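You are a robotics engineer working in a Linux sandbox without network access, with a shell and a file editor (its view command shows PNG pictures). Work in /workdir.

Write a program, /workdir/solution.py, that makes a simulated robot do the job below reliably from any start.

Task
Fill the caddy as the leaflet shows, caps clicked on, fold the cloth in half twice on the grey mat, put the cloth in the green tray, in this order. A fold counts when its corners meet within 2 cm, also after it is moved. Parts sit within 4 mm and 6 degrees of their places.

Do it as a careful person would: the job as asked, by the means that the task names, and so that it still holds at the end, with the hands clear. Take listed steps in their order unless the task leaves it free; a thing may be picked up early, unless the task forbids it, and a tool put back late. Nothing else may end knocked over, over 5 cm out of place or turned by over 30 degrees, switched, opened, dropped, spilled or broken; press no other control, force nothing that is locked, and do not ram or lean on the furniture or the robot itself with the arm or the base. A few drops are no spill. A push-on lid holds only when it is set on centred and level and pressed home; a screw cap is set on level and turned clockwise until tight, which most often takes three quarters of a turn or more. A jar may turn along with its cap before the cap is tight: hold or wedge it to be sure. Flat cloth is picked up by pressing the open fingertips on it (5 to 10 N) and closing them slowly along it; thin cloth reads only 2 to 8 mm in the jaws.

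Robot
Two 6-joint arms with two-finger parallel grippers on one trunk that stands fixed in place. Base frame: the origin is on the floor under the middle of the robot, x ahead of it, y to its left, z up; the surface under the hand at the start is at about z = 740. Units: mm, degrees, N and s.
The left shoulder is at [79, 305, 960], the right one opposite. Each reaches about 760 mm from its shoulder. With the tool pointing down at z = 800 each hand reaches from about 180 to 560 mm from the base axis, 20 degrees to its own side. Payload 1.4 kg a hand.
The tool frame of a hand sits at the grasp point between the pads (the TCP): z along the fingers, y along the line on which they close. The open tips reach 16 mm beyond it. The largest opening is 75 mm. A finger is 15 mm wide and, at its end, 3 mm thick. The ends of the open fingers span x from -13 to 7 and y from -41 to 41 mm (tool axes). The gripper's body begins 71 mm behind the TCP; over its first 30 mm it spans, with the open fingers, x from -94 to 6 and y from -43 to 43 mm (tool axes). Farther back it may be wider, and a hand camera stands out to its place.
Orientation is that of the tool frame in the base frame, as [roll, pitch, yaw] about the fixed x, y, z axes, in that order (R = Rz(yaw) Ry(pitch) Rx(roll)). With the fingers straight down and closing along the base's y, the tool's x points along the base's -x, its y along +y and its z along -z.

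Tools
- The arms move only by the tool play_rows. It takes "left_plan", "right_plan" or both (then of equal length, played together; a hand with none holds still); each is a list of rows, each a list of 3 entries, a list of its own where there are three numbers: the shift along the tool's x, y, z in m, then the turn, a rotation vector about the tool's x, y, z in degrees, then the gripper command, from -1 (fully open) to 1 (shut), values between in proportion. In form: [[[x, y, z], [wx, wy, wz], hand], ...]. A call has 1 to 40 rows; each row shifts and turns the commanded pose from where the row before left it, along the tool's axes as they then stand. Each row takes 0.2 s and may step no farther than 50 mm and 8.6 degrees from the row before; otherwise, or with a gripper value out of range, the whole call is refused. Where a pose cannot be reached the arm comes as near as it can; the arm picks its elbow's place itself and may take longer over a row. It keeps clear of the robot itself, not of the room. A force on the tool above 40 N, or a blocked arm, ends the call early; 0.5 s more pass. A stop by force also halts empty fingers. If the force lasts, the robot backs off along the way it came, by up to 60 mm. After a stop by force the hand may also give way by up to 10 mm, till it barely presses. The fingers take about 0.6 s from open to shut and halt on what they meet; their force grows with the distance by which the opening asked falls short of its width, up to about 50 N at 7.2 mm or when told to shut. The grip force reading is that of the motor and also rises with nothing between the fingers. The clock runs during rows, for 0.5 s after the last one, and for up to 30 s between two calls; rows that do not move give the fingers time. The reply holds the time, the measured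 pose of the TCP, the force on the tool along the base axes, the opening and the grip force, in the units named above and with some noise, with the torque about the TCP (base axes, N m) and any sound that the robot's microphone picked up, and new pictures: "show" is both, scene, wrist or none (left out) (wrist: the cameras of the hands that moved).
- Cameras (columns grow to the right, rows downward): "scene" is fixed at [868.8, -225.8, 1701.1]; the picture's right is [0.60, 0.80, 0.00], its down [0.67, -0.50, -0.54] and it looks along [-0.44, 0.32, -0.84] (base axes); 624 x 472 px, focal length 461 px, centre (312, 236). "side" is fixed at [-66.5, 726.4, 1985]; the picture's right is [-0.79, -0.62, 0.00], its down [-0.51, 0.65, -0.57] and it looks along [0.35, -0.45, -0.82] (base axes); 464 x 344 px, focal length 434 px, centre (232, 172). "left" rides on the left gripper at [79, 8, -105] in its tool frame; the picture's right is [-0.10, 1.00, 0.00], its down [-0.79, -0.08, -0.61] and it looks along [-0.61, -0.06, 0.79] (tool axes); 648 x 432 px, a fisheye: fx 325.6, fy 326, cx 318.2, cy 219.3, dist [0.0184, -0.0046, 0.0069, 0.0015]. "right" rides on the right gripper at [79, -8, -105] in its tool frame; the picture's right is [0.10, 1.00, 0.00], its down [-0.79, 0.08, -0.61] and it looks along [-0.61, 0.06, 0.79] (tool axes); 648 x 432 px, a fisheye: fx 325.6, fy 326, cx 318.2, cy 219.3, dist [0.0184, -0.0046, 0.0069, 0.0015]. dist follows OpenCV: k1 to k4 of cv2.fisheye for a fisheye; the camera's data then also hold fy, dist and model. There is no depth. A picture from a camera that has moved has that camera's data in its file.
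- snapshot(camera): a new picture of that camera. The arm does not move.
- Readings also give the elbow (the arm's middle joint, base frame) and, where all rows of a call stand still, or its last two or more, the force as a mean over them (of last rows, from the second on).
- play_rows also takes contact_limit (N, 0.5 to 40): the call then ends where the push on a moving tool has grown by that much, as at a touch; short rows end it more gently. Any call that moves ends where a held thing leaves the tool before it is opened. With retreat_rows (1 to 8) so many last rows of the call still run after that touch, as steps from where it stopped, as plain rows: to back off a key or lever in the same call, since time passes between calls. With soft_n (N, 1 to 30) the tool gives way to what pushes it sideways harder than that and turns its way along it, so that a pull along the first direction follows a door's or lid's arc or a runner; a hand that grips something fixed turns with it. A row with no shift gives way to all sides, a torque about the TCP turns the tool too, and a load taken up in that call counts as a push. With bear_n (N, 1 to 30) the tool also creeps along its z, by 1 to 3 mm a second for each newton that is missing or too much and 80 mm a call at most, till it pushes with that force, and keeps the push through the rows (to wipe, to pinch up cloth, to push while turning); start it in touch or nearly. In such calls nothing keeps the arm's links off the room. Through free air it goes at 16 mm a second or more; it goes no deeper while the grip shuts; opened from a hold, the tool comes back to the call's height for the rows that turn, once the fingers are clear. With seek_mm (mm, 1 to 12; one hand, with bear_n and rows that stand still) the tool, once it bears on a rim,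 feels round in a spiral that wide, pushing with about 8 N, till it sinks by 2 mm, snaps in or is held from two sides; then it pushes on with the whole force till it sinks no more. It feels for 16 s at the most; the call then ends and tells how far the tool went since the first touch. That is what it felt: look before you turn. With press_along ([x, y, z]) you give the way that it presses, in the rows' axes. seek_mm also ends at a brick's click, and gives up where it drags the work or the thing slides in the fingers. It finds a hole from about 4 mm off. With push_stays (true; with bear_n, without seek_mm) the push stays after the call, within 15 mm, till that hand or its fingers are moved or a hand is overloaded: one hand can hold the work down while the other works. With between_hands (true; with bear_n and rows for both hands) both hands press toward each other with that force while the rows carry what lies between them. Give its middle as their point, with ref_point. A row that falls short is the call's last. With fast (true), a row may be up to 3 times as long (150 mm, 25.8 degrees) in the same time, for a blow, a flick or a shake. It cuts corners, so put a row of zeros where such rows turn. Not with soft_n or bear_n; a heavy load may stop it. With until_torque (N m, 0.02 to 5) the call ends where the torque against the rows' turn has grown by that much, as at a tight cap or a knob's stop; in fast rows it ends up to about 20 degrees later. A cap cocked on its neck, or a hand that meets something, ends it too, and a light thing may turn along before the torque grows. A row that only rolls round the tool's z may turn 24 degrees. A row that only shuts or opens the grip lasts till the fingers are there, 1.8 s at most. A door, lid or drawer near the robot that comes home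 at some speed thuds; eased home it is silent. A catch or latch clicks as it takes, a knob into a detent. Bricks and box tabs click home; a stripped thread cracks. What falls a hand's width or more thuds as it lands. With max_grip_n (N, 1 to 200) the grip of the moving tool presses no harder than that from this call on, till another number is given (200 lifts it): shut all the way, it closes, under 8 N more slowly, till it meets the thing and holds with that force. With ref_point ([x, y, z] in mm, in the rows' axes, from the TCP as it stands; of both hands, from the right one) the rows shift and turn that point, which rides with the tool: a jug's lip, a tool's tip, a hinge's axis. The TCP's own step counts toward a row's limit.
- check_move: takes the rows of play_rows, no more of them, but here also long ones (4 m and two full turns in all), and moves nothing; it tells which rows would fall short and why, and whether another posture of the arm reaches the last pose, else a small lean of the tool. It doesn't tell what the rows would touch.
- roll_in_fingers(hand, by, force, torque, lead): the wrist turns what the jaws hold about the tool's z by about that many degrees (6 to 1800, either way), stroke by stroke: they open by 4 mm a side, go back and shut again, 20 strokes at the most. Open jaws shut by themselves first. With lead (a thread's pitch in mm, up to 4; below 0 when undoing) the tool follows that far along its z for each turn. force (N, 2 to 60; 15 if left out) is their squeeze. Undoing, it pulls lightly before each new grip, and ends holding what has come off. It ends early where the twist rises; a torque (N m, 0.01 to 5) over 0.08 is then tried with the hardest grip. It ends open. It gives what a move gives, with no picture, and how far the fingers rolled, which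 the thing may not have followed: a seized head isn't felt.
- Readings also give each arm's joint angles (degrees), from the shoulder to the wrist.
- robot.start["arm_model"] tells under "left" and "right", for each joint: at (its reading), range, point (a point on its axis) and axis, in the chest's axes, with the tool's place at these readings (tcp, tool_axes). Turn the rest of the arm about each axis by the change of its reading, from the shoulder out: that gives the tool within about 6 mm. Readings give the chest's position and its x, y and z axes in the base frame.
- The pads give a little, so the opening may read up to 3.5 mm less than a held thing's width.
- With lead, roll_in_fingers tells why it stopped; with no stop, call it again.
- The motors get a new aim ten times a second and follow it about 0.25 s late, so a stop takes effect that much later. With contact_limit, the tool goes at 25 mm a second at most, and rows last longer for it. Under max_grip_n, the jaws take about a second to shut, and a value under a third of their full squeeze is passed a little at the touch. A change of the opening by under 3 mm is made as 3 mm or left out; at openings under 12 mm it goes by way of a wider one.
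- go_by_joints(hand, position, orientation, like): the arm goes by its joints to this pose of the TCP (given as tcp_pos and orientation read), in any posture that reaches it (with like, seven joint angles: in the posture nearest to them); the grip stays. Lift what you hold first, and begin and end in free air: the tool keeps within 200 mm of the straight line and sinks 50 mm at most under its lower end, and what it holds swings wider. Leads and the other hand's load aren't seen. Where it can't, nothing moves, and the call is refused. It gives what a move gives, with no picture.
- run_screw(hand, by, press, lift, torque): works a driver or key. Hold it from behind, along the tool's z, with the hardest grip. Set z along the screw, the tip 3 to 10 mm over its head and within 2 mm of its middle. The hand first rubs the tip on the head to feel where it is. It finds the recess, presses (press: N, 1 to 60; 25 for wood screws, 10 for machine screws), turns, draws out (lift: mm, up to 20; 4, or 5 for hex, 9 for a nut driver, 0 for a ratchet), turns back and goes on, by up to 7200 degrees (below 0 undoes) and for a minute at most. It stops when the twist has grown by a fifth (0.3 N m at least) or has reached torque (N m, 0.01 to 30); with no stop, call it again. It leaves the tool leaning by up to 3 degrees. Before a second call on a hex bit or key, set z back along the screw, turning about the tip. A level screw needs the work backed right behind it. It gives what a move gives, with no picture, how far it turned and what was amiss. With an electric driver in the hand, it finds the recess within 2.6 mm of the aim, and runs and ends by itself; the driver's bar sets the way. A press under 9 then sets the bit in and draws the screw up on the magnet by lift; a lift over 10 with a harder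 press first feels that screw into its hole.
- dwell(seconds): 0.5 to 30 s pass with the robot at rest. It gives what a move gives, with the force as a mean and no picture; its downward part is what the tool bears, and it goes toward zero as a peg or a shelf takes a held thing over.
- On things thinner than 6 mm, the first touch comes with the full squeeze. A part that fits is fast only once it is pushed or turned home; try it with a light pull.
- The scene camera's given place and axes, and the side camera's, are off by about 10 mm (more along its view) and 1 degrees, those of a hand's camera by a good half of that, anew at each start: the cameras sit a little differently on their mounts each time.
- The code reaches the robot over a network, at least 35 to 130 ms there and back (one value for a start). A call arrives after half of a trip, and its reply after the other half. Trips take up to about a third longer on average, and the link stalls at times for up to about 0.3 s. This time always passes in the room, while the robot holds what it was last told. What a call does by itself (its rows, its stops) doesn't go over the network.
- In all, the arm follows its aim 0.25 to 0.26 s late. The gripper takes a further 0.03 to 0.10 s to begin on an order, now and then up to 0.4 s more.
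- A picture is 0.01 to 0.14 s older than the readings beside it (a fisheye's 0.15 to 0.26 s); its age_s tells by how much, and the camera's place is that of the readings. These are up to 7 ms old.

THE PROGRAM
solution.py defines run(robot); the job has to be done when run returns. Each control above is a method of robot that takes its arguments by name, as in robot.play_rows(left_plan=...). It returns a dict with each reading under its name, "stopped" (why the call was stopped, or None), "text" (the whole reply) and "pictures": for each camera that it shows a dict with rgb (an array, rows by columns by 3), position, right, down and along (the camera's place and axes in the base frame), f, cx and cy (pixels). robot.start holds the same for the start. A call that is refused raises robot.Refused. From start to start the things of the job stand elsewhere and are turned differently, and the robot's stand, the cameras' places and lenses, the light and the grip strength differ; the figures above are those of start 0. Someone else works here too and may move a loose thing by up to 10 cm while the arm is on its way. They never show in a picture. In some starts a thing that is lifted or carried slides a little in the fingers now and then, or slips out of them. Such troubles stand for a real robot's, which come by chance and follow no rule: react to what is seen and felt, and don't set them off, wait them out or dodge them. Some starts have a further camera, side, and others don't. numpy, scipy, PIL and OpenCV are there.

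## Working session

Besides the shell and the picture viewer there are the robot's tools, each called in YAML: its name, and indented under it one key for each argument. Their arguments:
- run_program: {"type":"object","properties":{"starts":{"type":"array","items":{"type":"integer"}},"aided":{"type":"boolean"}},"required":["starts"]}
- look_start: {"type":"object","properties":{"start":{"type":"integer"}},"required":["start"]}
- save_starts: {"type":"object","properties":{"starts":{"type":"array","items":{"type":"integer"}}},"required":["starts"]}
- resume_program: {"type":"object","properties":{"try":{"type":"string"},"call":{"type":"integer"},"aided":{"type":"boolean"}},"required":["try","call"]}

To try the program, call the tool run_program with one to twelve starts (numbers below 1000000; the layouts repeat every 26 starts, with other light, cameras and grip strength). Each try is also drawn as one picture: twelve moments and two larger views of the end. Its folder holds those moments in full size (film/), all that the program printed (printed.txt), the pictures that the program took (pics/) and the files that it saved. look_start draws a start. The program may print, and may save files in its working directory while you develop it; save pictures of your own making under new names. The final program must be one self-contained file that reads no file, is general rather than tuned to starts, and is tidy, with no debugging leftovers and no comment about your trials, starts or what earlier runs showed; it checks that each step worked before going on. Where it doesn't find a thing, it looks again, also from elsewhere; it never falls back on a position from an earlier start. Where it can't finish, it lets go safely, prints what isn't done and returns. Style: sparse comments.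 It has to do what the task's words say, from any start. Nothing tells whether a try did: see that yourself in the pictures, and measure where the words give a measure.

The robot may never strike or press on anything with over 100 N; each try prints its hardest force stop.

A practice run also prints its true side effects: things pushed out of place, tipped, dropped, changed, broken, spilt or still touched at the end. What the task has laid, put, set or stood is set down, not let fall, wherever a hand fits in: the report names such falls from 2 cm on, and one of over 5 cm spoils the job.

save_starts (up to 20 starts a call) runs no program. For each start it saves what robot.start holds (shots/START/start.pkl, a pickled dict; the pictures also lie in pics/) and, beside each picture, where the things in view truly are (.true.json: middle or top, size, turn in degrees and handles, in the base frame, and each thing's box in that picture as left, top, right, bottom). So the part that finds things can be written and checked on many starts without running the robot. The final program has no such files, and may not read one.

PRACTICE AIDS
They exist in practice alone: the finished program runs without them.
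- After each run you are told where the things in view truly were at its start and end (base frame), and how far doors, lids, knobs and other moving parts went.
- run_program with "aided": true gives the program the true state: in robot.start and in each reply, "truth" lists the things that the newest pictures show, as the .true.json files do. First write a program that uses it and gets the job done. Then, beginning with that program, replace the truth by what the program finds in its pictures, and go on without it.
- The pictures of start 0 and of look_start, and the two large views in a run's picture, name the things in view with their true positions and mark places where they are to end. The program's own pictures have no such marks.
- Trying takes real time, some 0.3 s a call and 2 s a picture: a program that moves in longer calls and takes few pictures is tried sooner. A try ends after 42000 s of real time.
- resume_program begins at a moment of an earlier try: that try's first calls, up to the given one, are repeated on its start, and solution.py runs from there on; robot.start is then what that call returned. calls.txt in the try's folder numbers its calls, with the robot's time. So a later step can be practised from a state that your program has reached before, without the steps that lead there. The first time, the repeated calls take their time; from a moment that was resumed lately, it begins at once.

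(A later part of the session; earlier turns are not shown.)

```bash
cd /workdir && cat src/c_arm.py src/g_motion.py src/n_run.py
```

```text
FLEX = np.array([0., .035, .065, .13, .35, 0.])
BACKLASH = .11
STICTION = np.array([.24, .25, .2, .15, .15, .15])
STIFFNESS = np.radians([80e3, 80e3, 80e3, 10e3, 10e3, 10e3])
LINK_MASS = [0., 1.47, .98, .47, .4, .8]
OPEN = 75.


class Stuck(Exception):
    """A step that did not work."""


class Lost(Stuck):
    """A thing that is nowhere to be seen."""


class Halted(Stuck):
    """A move that ended early."""


class Slipped(Halted):
    """A thing that has left the fingers."""


def joint_axes(frames):
    return [frame[..., k] for frame, k in zip(frames, (2, 1, 1, 1, 2, 0))]


def droop(side, q):
    """Degrees by which the links hang off their motors under their own weight."""
    origins, frames, _, _ = chain(side, q)
    centres = [origins[0], (origins[1] + origins[2]) / 2, (origins[2] + origins[3]) / 2 + 20 * frames[2][..., 2],
               (origins[3] + origins[4]) / 2, origins[4] + 20 * frames[4][..., 0], origins[4] + frames[5] @ [80., 0., -10.]]
    torque = np.stack([sum(np.sum(np.cross(centres[k] - origins[j], -.00981 * LINK_MASS[k] * UP) * axis, -1)
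                           for k in range(j, 6)) for j, axis in enumerate(joint_axes(frames))], -1)
    return FLEX * torque + BACKLASH * np.tanh(torque / .05)


class Arm:
    """One arm. Its joint angles are those of the motors; its poses are true ones, as far as it is calibrated."""

    def __init__(self, side, reply):
        self.side = side
        self.offsets = np.zeros(6)
        self.mount = Pose(*MOUNT[side])
        self.base = Pose()
        self.lens = Lens(reply['pictures'][side])
        self.lead = np.zeros(6)
        self.grip = -1.
        self.held = self.hold = self.grasp = None
        self.read(reply)
        self.order = self.q.copy()

    def read(self, reply):
        self.q = inverse(self.side, *pose_of(reply, self.side))
        if not np.all(np.abs(self.q - joints_of(reply, self.side)) < 3):
            self.q = joints_of(reply, self.side)
        self.q[0] -= BACKLASH * self.lead[0]
        self.opening = reply[self.side + '_grip_width']
        self.force = np.array(reply.get(self.side + '_mean force', reply[self.side + '_ft_force']), float)

    def tool(self, q=None):
        q = self.q if q is None else q
        return self.base * Pose(*forward(self.side, q + self.offsets + droop(self.side, q)))

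    def joints(self, tool):
        local = (self.base.inv() * tool)[...]
        q = inverse(self.side, local.p, local.R) - self.offsets
        return q - droop(self.side, q - droop(self.side, q))

    def balls(self, q, opening, load=None):
        """Balls that cover the arm from the elbow on, and what it holds."""
        origins, frames, _, _ = chain(self.side, q + self.offsets)
        fore = [origins[2] + frames[2] @ [x, 0., z] for x, z in ((0, 0), (60, 55), (120, 60), (180, 60), (245, 60))]
        centres = self.base.carry(np.stack(fore + [origins[4], origins[4] + 55 * frames[4][..., 2]], -2))
        radii = np.broadcast_to(np.array([48., 38, 36, 36, 44, 44, 42])[:, None], centres.shape[:-1] + (1,))
        hand = hand_balls(self.side, opening)
        hand = hand if load is None else np.r_[hand, load]
        return np.concatenate([carry_balls(self.tool(q), hand), np.concatenate([centres, radii], -1)], -2)

    def load(self):
        return carry_balls(self.hold, self.held.shape.balls) if self.held else None

    def solids(self):
        """The arm as an obstacle for the other one."""
        balls, half = self.balls(self.q, self.opening)[-8:], self.opening / 2
        balls = np.r_[balls, [[*(balls[1, :3] + SHOULDER[self.side]) / 2, 70]]]
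        hand = [box(-97, 9, -47, 47, -103, -69), box(0, 97, -26, 26, -123, -87)]
        hand += [box(x, 7, -half - thick, half + thick, z - 18, z) for x, thick, z in ((-24, 5, 16), (-43, 12, -2), (-62, 19, -20), (-88, 27, -38), (-88, 27, -52))]
        return [Solid(Pose(centre), [0, 0, 0], pad=r) for *centre, r in balls] + [solid.at(self.tool()) for solid in hand]

    def levers(self, point, q=None):
        """Millimetres that a point of the tool moves for a degree of each joint."""
        q = self.q if q is None else q
        return ((self.tool(q + .01 * np.eye(6)) * Pose(point)).p - (self.tool(q) * Pose(point)).p).T / .01

    def line(self, goal, step=25., start=None):
        start = start or self.tool()
        n = int(max(norm(goal.p - start.p) / step, norm(turn_of(start.R.T @ goal.R)) / 5)) + 1
        return self.joints(start.toward(goal, np.arange(1, n + 1) / n))

    def sweep(self, vias, step=30.):
        """A path through joint space, in steps that rows can take."""
        path, start = [], self.q
        for via in vias:
            poses = self.tool(np.linspace(start, via, 25))
            shift = norm(np.diff(poses.p, axis=0)).max()
            swing = norm(turn_of(np.swapaxes(poses.R[:-1], 1, 2) @ poses.R[1:])).max()
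            ticks = np.linspace(0, 1, int(24 * max(shift / step, swing / 6)) + 2)
            path += list(start + np.outer(np.r_[ticks[1] / 2, ticks[1:-1], 1 - ticks[1] / 3, 1], via - start))
            start = via

    def orders(self, path):
        """Motor orders for a path: each joint is led by as much as friction keeps it back."""
        orders, last = [], self.q
        for q in path:
            moved = np.abs(q - last) > .02
            self.lead = np.where(moved, np.sign(q - last), self.lead)
            last = np.where(moved, q, last)
            orders.append(last + STICTION * self.lead)
        return np.array(orders)

    def steps(self, orders):
        poses = Pose(*forward(self.side, np.r_[[self.order], orders]))
        steps = poses[:-1].inv() * poses[1:]
        return steps.p, turn_of(steps.R)

    def rows(self, orders, grips):
        return [[(p / 1000).tolist(), w.tolist(), float(g)] for p, w, g in zip(*self.steps(orders), grips)]
PARK = {'left': np.array([10., -28., 98., 85., 0., 0.]), 'right': np.array([-25., -28., 98., 85., 0., 0.])}
EFFORT = np.array([1.5, 1.5, 1., .7, .7, .4])
ROBOT = [box(-100, 170, -430, 430, 785, 860), rod(860, 1800, 50)] + [rod(-100, 40, 62).at(Pose(p)) for p in SHOULDER.values()]


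def jaw(width):
    return float(np.clip(1 - 2 * width / OPEN, -1, 1))


def resample(values, times):
    return np.stack([np.interp(times, np.arange(len(values)), column) for column in np.transpose(values)], -1)


class Motion:
    """Moves the arms among the obstacles."""

    def __init__(self, robot):
        self.robot = robot
        self.left, self.right = self.arms = [Arm(side, robot.start) for side in ('left', 'right')]
        self.fixtures, self.things = [], []
        self.chance = np.random.default_rng(1)
        self.snaps = 0

    def other(self, arm):
        return self.right if arm is self.left else self.left

    def scenery(self, skip=()):
        return [solid for thing in self.things if thing not in skip and all(thing is not arm.held for arm in self.arms)
                for solid in thing.solids()]

    def obstacles(self, arm, skip=()):
        return self.fixtures + [solid.at(arm.base) for solid in ROBOT] + self.scenery(skip)

    def play(self, orders, grips=None, **options):
        """Sends each arm its motor orders, cut into rows that the robot accepts."""
        if not all(np.isfinite(o).all() for o in orders.values()):
            raise Stuck('a pose is out of reach')
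        sizes = [np.maximum(norm(shift) / 42, norm(swing) / 7.5) for shift, swing in (arm.steps(o) for arm, o in orders.items())]
        times = np.concatenate([k + np.arange(1, n + 1) / n for k, n in enumerate(np.max(sizes, 0).astype(int) + 1)])
        rows = {arm: resample(np.c_[np.r_[[arm.order], o], np.r_[arm.grip, [arm.grip] * len(o) if grips is None else grips]], times)
                for arm, o in orders.items()}
        for part in np.array_split(np.arange(len(times)), (len(times) + 39) // 40):
            plans = {arm.side + '_plan': arm.rows(r[part, :6], r[part, 6]) for arm, r in rows.items()}
            try:
                reply = self.robot.play_rows(**plans, **options)
            except self.robot.Refused as refusal:
                raise Stuck(str(refusal))
            self.snaps += any(line.startswith('heard') and ('snap' in line or 'click' in line) for line in reply['text'].splitlines())
            for arm, r in rows.items():
                arm.order, arm.grip = r[part[-1], :6], r[part[-1], 6]
                arm.read(reply)
            if reply['stopped'] or 'fell short' in reply['text'] or 'out of reach' in reply['text']:
                for arm in rows:
                    arm.order = arm.q.copy()
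                raise (Slipped if 'held thing' in reply['text'] else Halted)(reply['stopped'] or 'a pose was out of reach')
        return reply

    def follow(self, paths, free=True):
        """Takes the arms along paths of joint angles; in free air, what they miss corrects the next orders."""
        self.play({arm: arm.orders(path) for arm, path in paths.items()})
        for arm, path in paths.items():
            if free:
                arm.order = arm.order + .4 * np.clip(arm.q - path[-1], -1.5, 1.5)

    def glide(self, arm, goal, step=20., free=True):
        path = arm.line(goal, step)
        if slack(path).min() < -1:
            raise Stuck('a straight move is out of reach')
        self.follow({arm: path}, free)

    def nudge(self, arm, shift, point=(0., 0., 0.), rows=1, free=True):
        """Shifts a point of the tool a little, by the three strong joints, which move more finely than the wrist."""
        change = np.linalg.solve(arm.levers(point)[:, :3], shift)
        moved = np.r_[np.abs(change) > .025, [False] * 3]
        path = arm.q + np.outer(np.arange(1, rows + 1) / rows, np.r_[change, 0, 0, 0] * moved)
        self.play({arm: np.where(moved, arm.orders(path), arm.order)})
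        if free:
            arm.order = arm.order + .5 * moved * np.clip(arm.q - path[-1], -1, 1)

    def settle(self, arm, target, point=(0., 0., 0.), within=.7, tries=4):
        for _ in range(tries):
            miss = target - (arm.tool() * Pose(point)).p
            if norm(miss * [1, 1, .5]) < within:
                break
            self.nudge(arm, miss, point, int(norm(miss) / 10) + 1)

    def grip(self, arms, width, rows=3, **options):
        return self.play({arm: [arm.order] * rows for arm in arms}, [jaw(width)] * rows, **options)

    def bearing_on(self, arm, force, point):
        """Motor orders with which a point of the tool pushes with a force on what it touches."""
        give = np.degrees(force @ arm.levers(point)) / STIFFNESS
        arm.lead = np.sign(give)
        return arm.q + give + STICTION * np.tanh(give / .3)

    def look(self, arm):
        reply = self.play({arm: [arm.order]}, show='wrist')
        return View(arm, reply['pictures'][arm.side]['rgb'])

    def route(self, arm, goal, margin=25.):
        """Joint angles to pass on a free way to the goal."""
        solids, load = self.obstacles(arm) + self.other(arm).solids(), arm.load()
        ends = np.array([arm.q, goal])
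        tools = arm.tool(ends)
        near = gap(solids, arm.balls(ends, arm.opening, load), margin)
        if near[1] < -8:
            raise Stuck('something is in the way of the arm')

        def clear(q):
            way = norm(arm.tool(q).p[:, None] - tools.p)
            need = np.minimum((near + .2 * way).min(1), margin) - 2
            return (gap(solids, arm.balls(q, arm.opening, load), margin) >= need) & (slack(q) >= min(0, slack(ends).min()))

        nodes = [ends - [0, lift, 0, 0, 0, 0] for lift in (5, 10, 17, 25, 35)]
        nodes += [arm.joints(tools.shifted(way * d)) for d in (30, 70, 130) for way in (UP, -tools.R[..., 2], UP - tools.R[..., 2])]
        nodes += [np.c_[ends[:, 0], [PARK[arm.side][1:]] * 2]]
        nodes += [ends - [0, 12, 0, 0, 0, 0] + self.chance.normal(0, 12, (2, 6)) / EFFORT for _ in range(20)]
        nodes = np.concatenate(nodes)
        nodes = nodes[slack(nodes) > 0]
        nodes = np.r_[ends, nodes[clear(nodes)]]
        cost, passed = norm((nodes[:, None] - nodes) * EFFORT) + 4, set()
        while True:
            length, before = sparse.csgraph.dijkstra(cost, False, 1, True)
            if np.isinf(length[0]):
                raise Stuck('there is no free way for the arm')
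            way = [0]
            while way[-1] != 1:
                way.append(before[way[-1]])
            for a, b in zip(way, way[1:]):
                if (a, b) not in passed and not clear(np.linspace(nodes[a], nodes[b], int(cost[a, b] / 1.5) + 2)).all():
                    cost[a, b] = cost[b, a] = 0
                    break
                passed.add((a, b))
            else:
                return nodes[way[1:]]

    def travel(self, arm, goal):
        if np.abs(goal - arm.q).max() > 1:
            self.follow({arm: arm.sweep(self.route(arm, goal))})

    def park(self, arm):
        self.travel(arm, PARK[arm.side])
class Job(Folder):
    def survey(self):
        self.calibrate()
        self.furnish()

    def clear_off(self):
        for arm in self.arms:
            with suppress(Stuck):
                self.park(arm)
        self.park(self.left)

    def give_up(self):
        """Sets down whatever the hands hold, and takes them away."""
        self.rescue()
        arms = [arm for arm in self.arms if not arm.held and HELD < arm.opening < 9]
        with suppress(Stuck):
            if arms:
                self.carry({arm: [arm.tool().shifted((MAT + 35 - self.tip(arm)[2]) * UP)] for arm in arms})
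        for arm in arms:
            with suppress(Stuck):
                self.grip([arm], 40, 4)
                self.rise(arm)
        with suppress(Stuck):
            self.clear_off()


def run(robot):
    job = Job(robot)
    steps = {'finding the things': job.survey, 'filling the caddy': job.fill, 'the first fold': job.fold_once,
             'the second fold': job.fold_again, 'putting the cloth into the tray': job.stow}
    for k, step in enumerate(steps.values()):
        try:
            step()
            job.clear_off()
        except Stuck as trouble:
            job.give_up()
            print(f'Stopped, as {trouble}. Not done: ' + ', '.join(list(steps)[k:]))
            return
    print('Done')
```

```bash
cd /workdir && cat src/j_hands.py src/k_caddy.py
```

```text
SIGHT = unit([-.3, 0, .95])
SQUEEZE = {MARKER: 30, CAP: 30, BOTTLE: 20, ERASER: 25, CADDY: 40}
TIPPED = 12.
END_FOR_END = Pose(CAP_LENGTH * UP, rot(1, 180))
ON_TABLE, IN_CADDY, UNMOVED = [6, 6, 1, .4, .4, 6], [1.5, 1.5, 1.5, 1.5, 1.5, 1], [.4, .4, .3, .2, .2, .3]
GRIPPED, SLID = [1.5, .7, .6, .5, .8, .5], [4, .7, 2, 1, 5, 1]


class Hands(Planner):
    """Finds, takes and puts down rigid things."""

    def gaze(self, spot, distance=220., skip=(), along_=None, arms=None, near=None, unlike=()):
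        """A picture of a spot: from above, or at a slant along a given direction; and not like earlier views."""
        draw = lambda low, high: self.chance.uniform(low, high, 4000)
        for farthest, arm in product((1.7, 2.4), arms or self.arms):
            R = aim(draw(-130, 130), draw(-40, 65), draw(-40, 40))
            rays, far = R @ SIGHT, draw(farthest / 2, farthest)
            eyes = spot - (distance * far)[:, None] * rays
            q = arm.joints(Pose(eyes - R @ arm.mount.p, R))
            angle = 5 * (1 + rays[:, 2]) if along_ is None else 8 * np.abs(np.abs(rays @ along_) - .75)
            cost = (norm((q - arm.q) * EFFORT) / 70 if near is None else norm((q - near) * EFFORT) / 15) + 2 * far + angle
            cost += sum(8 * np.maximum(1 - norm(rays - unit(spot - view.pose.p)) / .7, 0) for view in unlike)
            good = np.nonzero((slack(q) > 5) & (rays[:, 2] < -.45) & (q[:, 1] > -30))[0]
            good = good[np.argsort(cost[good])][:250]
            if len(good):
                self.park(self.other(arm))
                good = good[gap(self.obstacles(arm) + self.other(arm).solids(), arm.balls(q[good], OPEN, arm.load())) > 22]
                sights = spot - rays[good, None] * np.arange(25., 300, 5)[:, None]
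                cost[good] += 4 * (gap(self.scenery(skip), np.dstack([sights, np.zeros(sights.shape[:2])])) < 15)
            if len(good):
                self.travel(arm, q[good[cost[good].argmin()]])
                if not arm.held:
                    arm.grip = -1.
                return self.look(arm)
        raise Stuck('no camera can be brought to look there')

    def blockers(self, thing, view):
        held = view.arm.held
        return self.scenery([thing]) + ([solid.at(view.tool * view.arm.hold) for solid in held.shape.solids] if held else [])

    def alike(self, thing):
        return [solid for other in self.markers + self.caps if other is not thing and other.colour == thing.colour for solid in other.solids()]

    def refit(self, thing, view, reaches=(14, 8, 4, 2), least=.5, hidden_counts=False):
        """Corrects the pose of a thing from a picture; tells whether it was seen there."""
        measure = lambda spread, reaches: fit(thing.shape, thing.pose, [view], spread, reaches, self.blockers(thing, view), about=thing.middle())
        pose, score = measure(IN_CADDY if thing.base else ON_TABLE, reaches)
        if thing is self.caddy and 0 <= score < .7:
            unmoved, doubt = measure(UNMOVED, (3, 2))
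            log('   unmoved? %.2f / %.2f' % (doubt, score), pose.p - thing.pose.p)  # dev
            if doubt > score - .15:
                pose, score = unmoved, max(score, doubt)
        self.note('refit', thing, pose, score)  # dev
        if score > least:
            self.shift(thing, pose)
        return score > least or hidden_counts and score < 0

    def inspect(self, thing, unlike=()):
        return self.gaze(thing.middle(), 200., [thing], thing.pose.R[:, 2] if thing.shape is CAP else None, unlike=unlike)

    def find(self, thing):
        """Looks at a thing where it was last seen; failing that, ever wider around."""
        views, last = [], thing.pose and thing.middle()
        for _ in range(3 * bool(thing.pose)):
            views.append(self.inspect(thing, views))
            if self.refit(thing, views[-1], least=.6):
                return views[-1]
            self.locate(thing, views)
        sweeps = [(self.left, self.on_mat(0, 330), 8, 200), (self.left, self.on_mat(0, 100), 8, 200), (self.right, self.on_mat(0, -250), 8, 200)]
        for sweep in [(view.arm, last, 5, 90) for view in views[:1]] + sweeps[::-1 if thing is self.tray else 1]:
            if self.locate(thing, self.tour(*sweep)) and self.refit(thing, view := self.inspect(thing)):
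                return view
        raise Lost(f'the {thing.name} was not found')

    def facing(self, cap, view):
        """Above zero where the cap's pose starts at its open end, which looks dark."""
        eye = cap.pose.inv().carry(view.pose.p[None])[0]
        end = CAP_LENGTH * (eye[2] > CAP_LENGTH / 2)
        level = lambda points: sample(view.colour, view.pixels(cap.pose.carry(np.array(points, float)))).max(1) + .005
        centre = np.percentile(level(np.concatenate([circle(0, 0, end, radius, 8) for radius in (1.5, 3.5, 5.5)])), 15)
        ring, side = np.median(level(circle(0, 0, end, 8.8))), np.median(level([[*(10 * unit(eye[:2])), z] for z in range(8, 33, 6)]))
        log('   cap end %.2f ring %.2f side %.2f' % (centre, ring, side)); self.crop(view, cap.middle(), 'end')  # dev
        plain = np.clip(abs(unit(eye - end * UP)[2]) * 4 - 1, 0, 1)
        return plain * np.clip(np.log(centre / np.sqrt(ring * side) / .53), -.7, .7) * (1 if end else -1)

    def face_cap(self, cap, view):
        views, vote = [view], self.facing(cap, view)
        while abs(vote) < .3 and len(views) < 3:
            views.append(self.inspect(cap, views))
            vote += self.facing(cap, views[-1]) if self.refit(cap, views[-1]) else 0
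        if vote < 0:
            cap.pose = cap.pose * END_FOR_END

    def relax(self, arm):
        self.play({arm: np.linspace(arm.order, arm.q, 4)[1:]})
        arm.lead[:] = 0

    def take(self, thing, stance):
        arm, planned = stance.arm, thing.pose
        self.park(self.other(arm))
        self.grip([arm], stance.opening, 1)
        self.travel(arm, arm.joints(stance.tool.shifted(stance.way)))
        view = self.look(arm)
        self.crop(view, thing.middle(), 'pre')  # dev
        if not self.refit(thing, view) or norm((thing.pose * planned.inv() * stance.tool).p - stance.tool.p) > 8:
            raise Stuck(f'the {thing.name} has moved')
        tool, way = thing.pose * planned.inv() * stance.tool, unit(stance.way)
        tool = Pose(tool.p, rot(2, bearing((tool.R @ stance.tool.R.T)[:, 0])) @ stance.tool.R)
        self.glide(arm, tool.shifted(22 * way))
        self.settle(arm, (tool * Pose(PAD)).p + 22 * way, PAD, 1.5)
        self.glide(arm, tool, 8)
        self.settle(arm, (tool * Pose(PAD)).p, PAD, 1., 2)
        if norm((arm.tool() * Pose(PAD)).p - (tool * Pose(PAD)).p) > 6:
            self.relax(arm)
            self.glide(arm, arm.tool().shifted(stance.way), 12)
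            raise Stuck(f'the fingers met something beside the {thing.name}')
        self.grip([arm], 0, 1, max_grip_n=SQUEEZE[thing.shape])
        arm.held, arm.hold, arm.grasp, thing.base = thing, stance.hold, stance.hold, None
        log('   gripped', arm.opening, 'of', stance.width, 'miss', (tool.inv() * arm.tool()).p)  # dev
        if not -5 < arm.opening - stance.width < 5:
            self.let_go(arm, stance.way, stance.opening)
            raise Stuck(f'the {thing.name} was missed')
        self.glide(arm, arm.tool().shifted(35 * UP), 10)

    def check_hold(self, arm, view):
        """Measures how the thing lies in the fingers, where it may have slid or turned."""
        thing = arm.held
        if arm.opening < 9:
            raise Slipped(thing.name)

        def measure(start, spread):
            hold, score = fit(thing.shape, start, [view], spread, (8, 5, 3, 2), held=True, about=PAD, alike=self.alike(thing))
            return hold, score, score - norm((hold * arm.grasp.inv() * Pose(PAD)).p - PAD) / 80 - norm(turn_of(hold.R @ arm.grasp.R.T)) / 100

        hold, score, _ = measure(arm.grasp, GRIPPED)
        if 0 <= score < .65:
            length = arm.grasp.R[:, 0 if thing.shape is ERASER else 2]
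            tries = [Pose(PAD, rot(1, swing)) * arm.grasp.shifted(slide * length - PAD) for swing in (0, -12, 12, -25, 25) for slide in (0, -7, 7, -14, 14)]
            slid, better, _ = max((measure(start, SLID) for start in tries), key=lambda found: found[2])
            log('   slid? %.2f -> %.2f' % (score, better))  # dev
            if better > max(score + .15, .6):
                arm.grasp, hold, score = slid, slid, better
        log('   hold %.2f' % score, (hold * arm.grasp.inv() * Pose(PAD)).p - PAD, turn_of(hold.R @ arm.grasp.R.T), arm.opening)  # dev
        if score > .4:
            arm.hold = hold

    def let_go(self, arm, way, opening):
        thing = arm.held
        self.grip([arm], opening, 3)
        thing.pose, arm.held = arm.tool() * arm.hold, None
        self.glide(arm, arm.tool().shifted(way), 12)

    def align(self, arm, base, target, within):
        """Brings the held thing to a pose that is given relative to a base, watching both; fails if the base has gone."""
        for _ in range(5):
            view = self.look(arm)
            self.crop(view, (base.pose * target).p, 'put')  # dev
            self.check_hold(arm, view)
            if view.sees((base.pose * target).carry(np.array([[0, 0, -12.]])))[0] and not self.refit(base, view, (8, 4, 2), .35, True):
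                return False
            now, goal = arm.tool() * arm.hold, base.pose * target
            miss, skew = goal.p - now.p, norm(turn_of(now.R.T @ goal.R))
            log('   miss', miss, 'skew %.1f' % skew)  # dev
            if skew > 7:
                return False
            if norm(miss[:2]) < 2 * within and abs(miss[2]) < 4 and skew < 2:
                self.settle(arm, goal.p, arm.hold.p, within)
                break
            if skew > 1.5 or norm(miss) > 15:
                self.glide(arm, goal.shifted(2 * UP) * arm.hold.inv(), 10)
            self.settle(arm, goal.p, arm.hold.p, within)
        return True

    def slant(self, arm, entry):
        """The side to which a round thing can best be tipped over its hole, so that one edge of it dips in."""
        sides = rot(2, np.arange(0, 360, 30))[..., 0]
        tools = Pose(entry.p, turn(TIPPED * np.cross(UP, sides)) @ entry.R) * arm.hold.inv()
        q = np.array([arm.joints(tools.shifted(shift)) for shift in (14 * UP - 4 * sides, 3 * sides - 10 * UP)])
        room = gap(self.surroundings(arm, []), arm.balls(np.nan_to_num(q), arm.opening), 12.).min(0)
        return sides[np.argmax(np.minimum(room, 2 * slack(q).min(0)) - 12 * tools.R[:, 2, 2] + self.chance.uniform(0, 1, len(sides)))]

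    def entry(self, arm, seat, goal):
        """The pose from which the held thing is felt into its seat, and the side on which it then touches the wall."""
        shape, side, R = arm.held.shape, 0 * UP, goal.R
        if shape in (MARKER, BOTTLE):
            side = self.slant(arm, goal.shifted(seat.depth * UP))
            R = turn(TIPPED * np.cross(UP, side)) @ R
        if shape is ERASER:
            side = -seat.frame().R[:, 1]
        pose = Pose(goal.p - 3.3 * side, R)
        return pose.shifted((seat.mouth() + 4.5 - shape.bottom(pose)) * UP), side

    def leaving(self, arm, seat):
        options = self.leaves(arm, arm.held, seat, Holds(stack([arm.hold]), [arm.opening + 1], [0]))
        log('   put cost %.0f' % options.cost.min(), self.desc(options.stance(0, options.cost.argmin())))  # dev
        return options.stance(0, options.cost.argmin()) if np.isfinite(options.cost.min()) else None

    def lower(self, arm, goal, height, leeway=10., shift=0.):
        """Brings the held thing upright to a height over its goal; sideways it stays where it is, within a leeway."""
        off = ((arm.tool() * arm.hold).p + shift - goal.p) * [1, 1, 0]
        self.glide(arm, goal.shifted(off * leeway / max(norm(off), leeway, .01) + height * UP) * arm.hold.inv(), 5, False)
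        log('   lowered', (arm.tool() * arm.hold).p - goal.p)  # dev

    def set_down(self, arm, seat):
        """Puts the held thing on the table."""
        thing = arm.held
        self.check_hold(arm, self.look(arm))
        raised = (Seat(None, list(seat.poses().shifted(height * UP)), 0, seat.costs) for height in (0, 4, 9, 15))
        stance = next(filter(None, (self.leaving(arm, seat) for seat in raised)), None)
        if not stance:
            raise Stuck(f'the {thing.name} cannot be put down as it is held')
        goal = stance.tool * arm.hold
        self.travel(arm, arm.joints(stance.tool.shifted(28 * UP)))
        self.settle(arm, goal.p + 24 * UP, arm.hold.p, 2, 2)
        self.lower(arm, goal, -2)
        self.relax(arm)
        self.let_go(arm, stance.way, stance.opening + 1)
        thing.pose = goal.shifted((TABLE - thing.shape.bottom(goal)) * UP)

    def enter(self, arm, seat, side, goal):
        """Feels the held thing into its seat; tells whether it went in."""
        shifts = [-8 * UP, 7 * side - 3 * UP, -5 * UP] if side.any() else [-14 * UP]
        across = np.cross(UP, side) if side.any() else arm.tool().R[:, 1]
        for k, shift in enumerate(shifts + [6 * across - UP, -12 * across - UP, 6 * across - 2 * UP]):
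            self.push(arm, shift, arm.hold.p)
            now = arm.tool() * arm.hold
            log('   dip', now.p - goal.p, '%.1f' % (seat.mouth() - arm.held.shape.bottom(now)))  # dev
            if k >= len(shifts) - 1 and arm.held.shape.bottom(now) < seat.mouth() - 5.5:
                break
        else:
            return False
        leeway = 2.5 if arm.held.shape in (MARKER, BOTTLE) else 10.
        if side.any():
            self.lower(arm, goal, max(now.p[2] - 4 - goal.p[2], 0), leeway, -1.5 * side)
        for leeway in (leeway, 0):
            self.lower(arm, goal, -1, leeway)
            if (arm.tool() * arm.hold).p[2] < goal.p[2] + 8:
                return True
        return False

    def insert(self, arm, seat):
        """Brings the held thing into a seat in the caddy and lets go of it there."""
        thing, base, sure, stance, misses = arm.held, seat.base, False, None, 0
        for _ in range(6):
            stance = self.leaving(arm, seat) or sure and stance
            if not stance or misses > 1 + (thing.shape is not CAP):
                break
            goal = stance.tool * stance.hold
            entry, side = self.entry(arm, seat, goal)
            place, entry = base.pose.inv() * goal, base.pose.inv() * entry
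            hover = lambda: arm.joints((base.pose * entry).shifted(5 * UP) * arm.hold.inv())
            if not sure:
                view = self.gaze([*goal.p[:2], seat.mouth()], 170., [base], arms=[arm], near=hover())
                self.crop(view, base.middle(), 'base')  # dev
                self.check_hold(arm, view)
                if not self.refit(base, view):
                    self.find(self.caddy)
                    continue
            if slack(hover()) < 0:
                continue
            self.travel(arm, hover())
            sure, snaps = self.align(arm, base, entry, .8), self.snaps
            if sure and self.enter(arm, seat, side, base.pose * place):
                self.crop(self.look(arm), goal.p, 'seated')  # dev
                thing.clicked = thing.shape is CAP and self.press(arm, snaps)
                self.relax(arm)
                self.let_go(arm, stance.way, stance.opening + 1)
                if base.base:
                    base.pose = self.seat(base).poses()[0]
                thing.pose, thing.base = base.pose * seat.places[0], base
                return
            misses += sure
            self.relax(arm)
            self.lift(arm, seat.mouth() + 10)
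        raise Stuck(f'the {thing.name} does not go in')

    def lift(self, arm, level):
        """Lifts the held thing straight up till it clears a level."""
        height = level - arm.held.shape.bottom(arm.tool() * arm.hold)
        if height > 1:
            self.nudge(arm, height * UP, arm.hold.p, int(height / 7) + 1)

    def put(self, arm, seat):
        (self.insert if seat.base else self.set_down)(arm, seat)

    def press(self, arm, snaps):
        """Presses the held cap home, ever harder; tells whether more than so many snaps have been heard."""
        with suppress(Halted):
            self.grip([arm], 0, 1, max_grip_n=200)
            for force in range(6, 34, 3):
                self.play({arm: np.linspace(arm.order, self.bearing_on(arm, -force * UP, arm.hold.p), 4)[1:]})
                log('   press', force, (arm.tool() * arm.hold).p, arm.force, self.snaps - snaps)  # dev
                if self.snaps > snaps:
                    break
        return self.snaps > snaps

    def push(self, arm, shift, point, rows=3):
        """Adds a shift to what the strong joints are told, whatever holds the tool back."""
        change = np.r_[np.linalg.solve(arm.levers(point)[:, :3], shift), 0, 0, 0]
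        lead = np.where(np.abs(change) > .025, np.sign(change), arm.lead)
        start, arm.lead = arm.order + STICTION * (lead - arm.lead), lead
        self.play({arm: start + np.outer(np.arange(1, rows + 1) / rows, change)})
class Filler(Hands):
    """Fills the caddy: markers, then caps, then eraser and bottle."""

    def sequence(self):
        far = lambda thing: -norm((self.caddy.pose * Pose(HOLES[thing.colour])).p - SHOULDER['left'])
        return sorted(self.markers, key=far) + sorted(self.caps, key=far) + [self.eraser, self.bottle]

    @contextmanager
    def foreseen(self, things):
        """The table as it will be when these things are in their seats; their present places count as taken."""
        poses, fixtures = [thing.pose for thing in things], self.fixtures
        self.fixtures = fixtures + [solid for thing in things for solid in thing.solids()]
        for thing in things:
            thing.pose = self.seat(thing).poses()[0]
        try:
            yield
        finally:
            self.fixtures = fixtures
            for thing, pose in zip(things, poses):
                thing.pose = pose

    def taking(self, thing):
        return min([(options.cost[:, 0] + options.holds.cost).min() for options in self.takes(thing)] + [HOPELESS])

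    def seating(self, thing):
        with self.foreseen(self.markers + self.caps):
            holds = HOLDS[thing.shape]
            return min((self.leaves(self.left, thing, self.seat(thing), holds).cost.min(1) + holds.cost).min(), HOPELESS)

    def better_stand(self):
        """A slightly different place for the empty caddy, where it bars a thing or a seat; otherwise None."""
        tests = [(self.taking, thing) for thing in self.sequence() if thing.pose] + [(self.seating, self.eraser)]
        tests = [(test, thing) for test, thing in tests if test(thing) > 38]
        if not tests:
            return None
        solids, stand = self.fixtures[1:] + self.scenery([self.caddy]), self.caddy.pose
        shifts = [0 * UP] + [30 * heading(way) for way in range(0, 360, 60)]
        tried = [(stand.shifted(shift) * flat(0, 0, 0, yaw), norm(shift) / 8 + abs(yaw) / 5) for shift in shifts for yaw in (0, -20, 20)]
        costs = []
        for self.caddy.pose, effort in tried:
            balls = carry_balls(self.caddy.pose, CADDY.balls)
            free = gap(solids, balls) > 6 and (carry_balls(self.mat.inv(), balls)[:, 1] - balls[:, 3]).min() > MAT_HALF - 15
            costs.append(effort - 10 * (effort == 0) + sum(test(thing) for test, thing in tests) if free or effort == 0 else np.inf)
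        self.caddy.pose = stand
        log('stand', [thing.name for _, thing in tests], np.array(costs))  # dev
        return Seat(None, [tried[np.argmin(costs)][0]], 0) if np.argmin(costs) else None

    def clearing_ahead(self, thing):
        """A place for a thing that the markers, once they stand, would bar; otherwise None."""
        now, sequence = self.taking(thing), self.sequence()
        with self.foreseen(sequence[:sequence.index(thing)]):
            return self.clearings(thing, self.seat(thing)) if self.taking(thing) > max(now + 4, 18) else None

    def spot(self, thing):
        view = self.find(thing)
        if thing.shape is CAP:
            self.face_cap(thing, view)

    def rescue(self):
        """After a step that failed: lifts the hands clear, and puts down what they still hold."""
        for arm in self.arms:
            for attempt in range(3):
                with suppress(Stuck):
                    thing = arm.held
                    if thing:
                        self.grip([arm], 0, 2)
                    if thing and arm.opening < 9:
                        thing.pose, arm.held = arm.tool() * arm.hold, None
                        thing.pose.p[2] = TABLE + 10
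                    if arm.tool().p[2] < TABLE + 190:
                        self.glide(arm, arm.tool().shifted(40 * UP), 10)
                    if arm.held:
                        self.put(arm, self.clearings(thing, self.seat(thing) if thing.shape in RESTS else None))
                    break

    def bring(self, thing, where):
        """Moves a thing that is in the way to the place that a function names, if it names one."""
        for attempt in range(3):
            try:
                if not (thing.pose and where()):
                    return
                log('BRING', thing.name, self.robot.n)  # dev
                self.spot(thing)
                seat = where()
                stance = seat and self.choose(thing, self.takes(thing), seat)[1]
                if stance:
                    self.take(thing, stance)
                    self.put(stance.arm, seat)
                    self.find(thing)
                return
            except Stuck as trouble:
                log('   STUCK', trouble, self.robot.n)  # dev
                self.rescue()

    def sits(self, thing, view):
        """Tells whether a picture shows a thing in its seat."""
        seat = self.seat(thing).poses()[0]
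        seat = seat * flat(0, 0, 0, 180 * (thing.pose.R[:, 0] @ seat.R[:, 0] < 0))
        pose, score = fit(thing.shape, seat, [view], [3, 3, 3, 3, 3, 3], (10, 6, 3, 2), self.blockers(thing, view), about=thing.middle())
        miss, tilt = (pose * Pose(thing.shape.middle)).p - (seat * Pose(thing.shape.middle)).p, np.degrees(norm(pose.R[:2, 2]))
        self.note('seated? %s tilt %.1f' % (miss, tilt), thing, pose, score)  # dev
        near = norm(miss[:2]) < 6.5 and -6 < miss[2] < 0 if thing.shape is CAP else norm(miss) < 4.5
        return score > .45 and tilt < 4.5 and near

    def seated(self, thing):
        views = []
        for _ in range(3):
            views.append(self.gaze(thing.middle(), 190., [thing], UP, unlike=views))
            self.crop(views[-1], thing.middle(), 'check')  # dev
            if not self.refit(self.caddy, views[-1], least=.4, hidden_counts=True):
                self.find(self.caddy)
            elif self.sits(thing, views[-1]):
                return True
        return False

    def place(self, thing):
        for attempt in range(9):
            log(thing.name, attempt, self.robot.n)  # dev
            try:
                if thing.clicked or thing.base and self.seated(thing):
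                    return
                if any(arm.held for arm in self.arms):
                    raise Stuck('a hand is not free')
                self.spot(thing)
                goal = self.seat(thing)
                stance, seat = self.plan(thing, goal)
                log('   take', self.desc(stance), 'cost %.0f' % self.plan_cost, seat is goal)  # dev
                self.take(thing, stance)
                self.put(stance.arm, seat)
            except Stuck as trouble:
                log('   STUCK', trouble, self.robot.n)  # dev
                thing.failures += 1 + 2 * isinstance(trouble, Lost)
                self.rescue()
                if thing.failures > 5:
                    break
        raise Stuck(f'the {thing.name} is not in its place')

    def fill(self):
        self.find(self.caddy)
        self.bring(self.caddy, self.better_stand)
        for thing in self.caps + [self.eraser, self.bottle]:
            self.bring(thing, lambda: self.clearing_ahead(thing))
        for thing in self.sequence() + [self.eraser]:
            self.place(thing)
            self.mark(thing.name)  # dev
```

```bash
cd /workdir && cat src/i_plan.py; cat var.sh; ls dev | head -60
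```

```text
PAD = np.array([.75, 0, 9])
HOPELESS = 100.
SPINS = Pose(np.zeros(3), rot(2, np.arange(0, 360, 10)))
HALF_TURNS = Pose(np.zeros(3), rot(2, np.array([0, 180])))
CORNERS = np.array([[-5.5, 0, 16, 0], [7, 0, 16, 0], [-62, 0, -38, 0], [-88, 0, -49, 0], [79, 0, -105, 18]])


def stack(poses):
    return Pose([pose.p for pose in poses], [pose.R for pose in poses])


class Holds:
    """Poses of a thing in the tool's frame, with the width between the jaws and how poor each hold is."""

    def __init__(self, pose, width, cost):
        self.pose, self.width, self.cost = pose, np.array(width, float), np.array(cost, float)

    def __getitem__(self, index):
        return Holds(self.pose[index], self.width[index], self.cost[index])

    def across(self):
        return np.abs(self.pose.R[..., 1, 2]) < .5


def holds_on(shape, stations, ends=(), rolls=(0,)):
    """Holds across a thing at stations (x, y, z, width, cost), and by its two ends."""
    rows = [(*station, depth, roll, swing) for station in stations for depth in (7, 10, 13) for roll in rolls for swing in range(0, 360, 6)]
    rows += [(*station, depth, 90, swing) for station in ends for depth in (9, 13) for swing in (0, 3, 7)]
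    rows = np.array(rows, float)
    width, cost, depth, roll, swing = rows[:, 3:].T
    R = rot(1, swing) @ rot(0, roll)
    pose = Pose(PAD + np.outer(depth - PAD[2], UP) - (R @ rows[:, :3, None])[..., 0], R)
    body = hand_balls('left', OPEN)
    free = gap(shape.solids, carry_balls(pose.inv(), body[body[:, 3] > 0])) > 8
    return Holds(pose, width, cost + np.interp(depth, [7, 10, 13], [0, 1, 5]))[free]


HOLDS = {MARKER: holds_on(MARKER, [(0, 0, 46, 18, 1), (0, 0, 60, 18, 0), (0, 0, 96, 17.3, 2), (0, 0, 105, 14, 4)]),
         CAP: holds_on(CAP, [(0, 0, 11, 20, 2), (0, 0, 20, 20, 0), (0, 0, 29, 20, .5)], [(0, 0, 20, 39.5, 1)]),
         BOTTLE: holds_on(BOTTLE, [(0, 0, 48, 36.5, 0), (0, 0, 66, 36.5, 0), (0, 0, 95, 22, 5)]),
         ERASER: holds_on(ERASER, [(x, 0, 22, 44.5, abs(x) / 20) for x in (-45, -30, -15, 0, 15, 30, 45)]),
         CADDY: holds_on(CADDY, [(x, 30, 36, 40, abs(x) / 20) for x in (-44, 0, 44)], rolls=(0, 180))}
RESTS = {MARKER: [lying(-64, 0, 9, 0)], CAP: [lying(-20, 0, 10, 0)] * 2 + [Pose()], BOTTLE: [Pose()], ERASER: [Pose()]}
SKEWS = {CAP: [(yaw, 0) for yaw in (-15, 15, -28, 28)], MARKER: [(-12, 0), (12, 0)], BOTTLE: [], CADDY: [(0, -10), (0, 10), (0, -18), (0, 18)],
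         ERASER: [(yaw, lean) for yaw in (0, -15, 15) for lean in (0, -10, 10, -18, 18)][1:]}


class Seat:
    """Where a thing belongs: poses relative to a base, how poor each is, and how deep the thing is sunk."""

    def __init__(self, base, places, depth, costs=0.):
        self.base, self.places, self.depth, self.costs = base, stack(places), depth, costs

    def frame(self):
        return self.base.pose if self.base else Pose()

    def poses(self):
        return self.frame() * self.places

    def mouth(self):
        return self.poses().p[0, 2] + self.depth


class Stance:
    """Where a hand takes or leaves a thing, and the way by which the empty hand comes or goes."""

    def __init__(self, arm, holds, opening, tool, way):
        self.arm, self.hold, self.width, self.opening, self.tool, self.way = arm, holds.pose, float(holds.width), opening, tool, way


class Options:
    """The costs of an arm having a thing at each of some poses, for each of some holds.

    A skew (yaw, lean) sets the jaws at a slant; they straighten the thing as they close."""

    def __init__(self, arm, shape, poses, holds, solids, spare, lift, skew=(0, 0)):
        self.arm, self.holds, self.spare = arm, holds, spare + .5 * np.hypot(*skew)
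        twins = {ERASER: HALF_TURNS, CADDY: HALF_TURNS[:1]}.get(shape, SPINS)
        pads = (poses[:, None] * twins[None] * (holds.pose.inv() * Pose(PAD))[:, None, None])[...]
        slant = rot(2, skew[0]) @ turn(skew[1] * poses.R[:, :, 0])
        self.tools = Pose(pads.p - .2 * abs(skew[1]) * UP, slant[:, None] @ pads.R) * Pose(-PAD)
        low = carry_balls(self.tools, CORNERS)
        index = np.nonzero((self.tools.R[..., 2, 2] < .1) & ((low[..., 2] - low[..., 3]).min(-1) > TABLE - 2))
        cost, tools = np.full(self.tools.R.shape[:3], np.inf), self.tools[index]
        balls = carry_balls(poses, shape.balls)
        above = (balls[..., 2] + balls[..., 3]).max(-1)[index[1]] - tools.p[:, 2]
        rise = UP - tools.R[..., 1] * tools.R[:, 2:, 1]
        ways = np.where(above[:, None] < 25, (above[:, None] + 42) * unit(rise), (50 + 35 * tools.R[:, 2:, 2] ** 2) * -tools.R[..., 2])
        reach = np.min([slack(arm.joints(tools.shifted(shift))) for shift in (0, lift * UP, ways)], 0)
        clear = np.where(reach > 1.5, 14., -1)
        for shift in (0 * ways, ways / 2, 0 * ways + lift * UP, ways, ways / 4, 0 * ways + lift / 2 * UP):
            for width in np.unique(holds.width):
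                left = np.nonzero((clear > 1.5) & (holds.width[index[0]] == width))[0]
                balls = arm.balls(np.nan_to_num(arm.joints(tools[left].shifted(shift[left]))), width + self.spare)
                balls[..., 3] += 4 * (balls[..., 3] > 0)
                clear[left] = np.minimum(clear[left], gap(solids, balls, 14.))
        if any(skew):
            clear[gap(solids[2:], carry_balls(tools * holds.pose[index[0]], shape.balls), 1.) < -2] = -1
        cost[index] = np.where(clear > 1.5, 30 / np.maximum(clear, 1) + 40 / (np.clip(reach, 0, 25) + 2), np.inf)
        self.ways = np.zeros(cost.shape + (3,))
        self.ways[index] = ways
        self.cost, self.spin = cost.min(2) + .5 * np.hypot(*skew), cost.argmin(2)

    def stance(self, hold, pose):
        index = hold, pose, self.spin[hold, pose]
        return Stance(self.arm, self.holds[hold], self.holds.width[hold] + self.spare, self.tools[index], self.ways[index])


class Planner(Survey):
    """Chooses how to take hold of things and where to put them down."""

    def surroundings(self, arm, skip):
        """What a hand must keep off at close quarters; the fingertips may graze the table."""
        return [box(-2000, 2000, -2000, 2000, 0, TABLE - 4), box(-MAT_HALF, MAT_HALF, -MAT_HALF, MAT_HALF, -50, -4).at(self.mat)
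                ] + self.obstacles(arm, skip)[1:]

    def options(self, arm, thing, poses, holds, spare=13, lift=35, skew=(0, 0)):
        return Options(arm, thing.shape, poses, holds, self.surroundings(arm, [thing]), spare, lift, skew)

    def takes(self, thing):
        """Ways to take a thing where it is; slanted ones only where square ones are poor."""
        holds, poses = HOLDS[thing.shape], stack([thing.pose])
        found = [self.options(arm, thing, poses, holds) for arm in self.arms]
        if min((options.cost[:, 0] + holds.cost).min() for options in found) > 15:
            found += [self.options(arm, thing, poses, holds, skew=skew) for arm in self.arms for skew in SKEWS[thing.shape]]
        return [options for options in found if np.isfinite(options.cost).any()]

    def leaves(self, arm, thing, seat, holds):
        options = self.options(arm, thing, seat.poses(), holds, 5, max(seat.depth + 10, 30))
        options.cost = np.where(holds.across()[:, None] | (seat.base is None), options.cost + seat.costs, np.inf)
        return options

    def clearings(self, thing, seat):
        """Places on the bare table to put a thing down, with the cost of bringing it to its seat from there."""
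        draw = lambda low, high: self.chance.uniform(low, high, 1500)
        rests = RESTS[thing.shape]
        kinds = np.arange(1500) % len(rests)
        poses = self.mat * Pose(np.c_[draw(-190, 120), draw(MAT_HALF + 25, 490), draw(-2, -2)], rot(2, draw(0, 360))) * stack(rests)[kinds]
        balls = carry_balls(poses, thing.shape.balls)
        edge = carry_balls(self.mat.inv() * poses, thing.shape.balls)
        room = gap(self.fixtures[1:] + self.scenery([thing]), balls, 40.)
        room[((edge[..., 1] - edge[..., 3]).min(1) < MAT_HALF + 8) | (edge[..., 0].min(1) < -200)] = 0
        best = np.concatenate([np.argsort(-room * (kinds == k), kind='stable')[:36 // len(rests)] for k in range(len(rests))])
        poses, onward, holds = poses[best], np.full(36, np.inf), HOLDS[thing.shape]
        for arm in self.arms:
            cost = self.leaves(arm, thing, seat, holds).cost.min(1) + holds.cost + 6 * (arm is self.right)
            few = self.some(cost)
            onward = np.r_[[onward], self.options(arm, thing, poses, holds[few]).cost + cost[few, None]].min(0)
        return Seat(None, list(poses), 0, np.where(room[best] > 10, onward, np.inf))

    def some(self, cost, count=50):
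        return np.argsort(cost + self.chance.uniform(0, 5, len(cost)))[:min(np.isfinite(cost).sum(), count)]

    def choose(self, thing, takes, seat):
        """The cost and stance of the best take from which the thing can go straight to the seat."""
        best, holds = (np.inf, None), HOLDS[thing.shape]
        for arm in self.arms:
            mine = [options for options in takes if options.arm is arm]
            if mine:
                first = np.array([options.cost[:, 0] for options in mine]) + holds.cost + 6 * (arm is self.right)
                first += self.chance.uniform(0, 8 * thing.failures, first.shape)
                few = self.some(first.min(0), 50 if len(seat.places.p) > 30 else 400)
                cost = first.min(0)[few] + self.leaves(arm, thing, seat, holds[few]).cost.min(1)
                if cost.min() < best[0]:
                    hold = few[cost.argmin()]
                    best = cost.min(), mine[first[:, hold].argmin()].stance(hold, 0)
        return best

    def plan(self, thing, seat):
        """How to take a thing, and where to bring it: to its seat, or to where it can be taken better."""
        takes = self.takes(thing)
        cost, stance = self.choose(thing, takes, seat)
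        if cost > 32 - 6 * thing.failures and takes and thing.shape in RESTS:
            clearing = self.clearings(thing, seat)
            detour = self.choose(thing, takes, clearing)
            if detour[0] < cost:
                (cost, stance), seat = detour, clearing
        self.plan_cost = cost  # dev
        if stance is None:
            raise Stuck(f'no hand can bring the {thing.name} to its place')
        return stance, seat

    def seat(self, thing):
        if thing.shape is MARKER:
            return Seat(self.caddy, [Pose(HOLES[thing.colour] - HOLE_DEPTH * UP)], HOLE_DEPTH)
        if thing.shape is CAP:
            return Seat(self.markers[INKS.index(thing.colour)], [Pose(CAP_SEAT * UP)], MARKER_LENGTH - CAP_SEAT)
        if thing.shape is BOTTLE:
            return Seat(self.caddy, [Pose(RING)], DECK - FLOOR)
        leans, heights = np.array([(lean, height) for lean in (0, 6, 11, 16, 22) for height in (0, 4, 8)]).T
        return Seat(self.caddy, [Pose(POCKET + (height + 22 * np.sin(np.radians(lean))) * UP, rot(0, lean))
                                 for lean, height in zip(leans, heights)], DECK - FLOOR, leans / 6 + heights / 4)
#!/bin/bash
# var.sh FROM 'variants' builds...
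echo "$1" > tmp/from; echo "$2" > tmp/variants; rm -rf tmp/lock; mkdir tmp/lock; shift 2; python3 build.py "$@"
ax.py
cd1.py
cd2.py
cdbg.py
cgo.py
cl.py
cl1.py
cl10.py
cl11.py
cl12.py
cl13.py
cl14.py
cl2.py
cl3.py
cl4.py
cl5.py
cl6.py
cl7.py
cl8.py
cl9.py
cm.py
ctl1.py
dbg.py
f2.py
fallback134.txt
full.py
go.py
ls.py
old10_cloth.txt
old11_cloth.txt
old12_cloth.txt
old12_pinch.txt
old13_c_arm.txt
old13_f_things.txt
old13_i_plan.txt
old13_j_hands.txt
old13_k_caddy.txt
old13_l_pinch.txt
old13_m_cloth.txt
old2_l_pinch.txt
old2_m_cloth.txt
old3_l_pinch.txt
old3_m_cloth.txt
old4_l_pinch.txt
old4_m_cloth.txt
old5_l.txt
old5_m.txt
old6_cloth.txt
old6_pinch.txt
old7_cloth.txt
old7_pinch.txt
old8_cloth.txt
old8_pinch.txt
old9_cloth.txt
old_m_cloth.txt
ph.py
probe.py
pw.py
rec.py
sc.py
```

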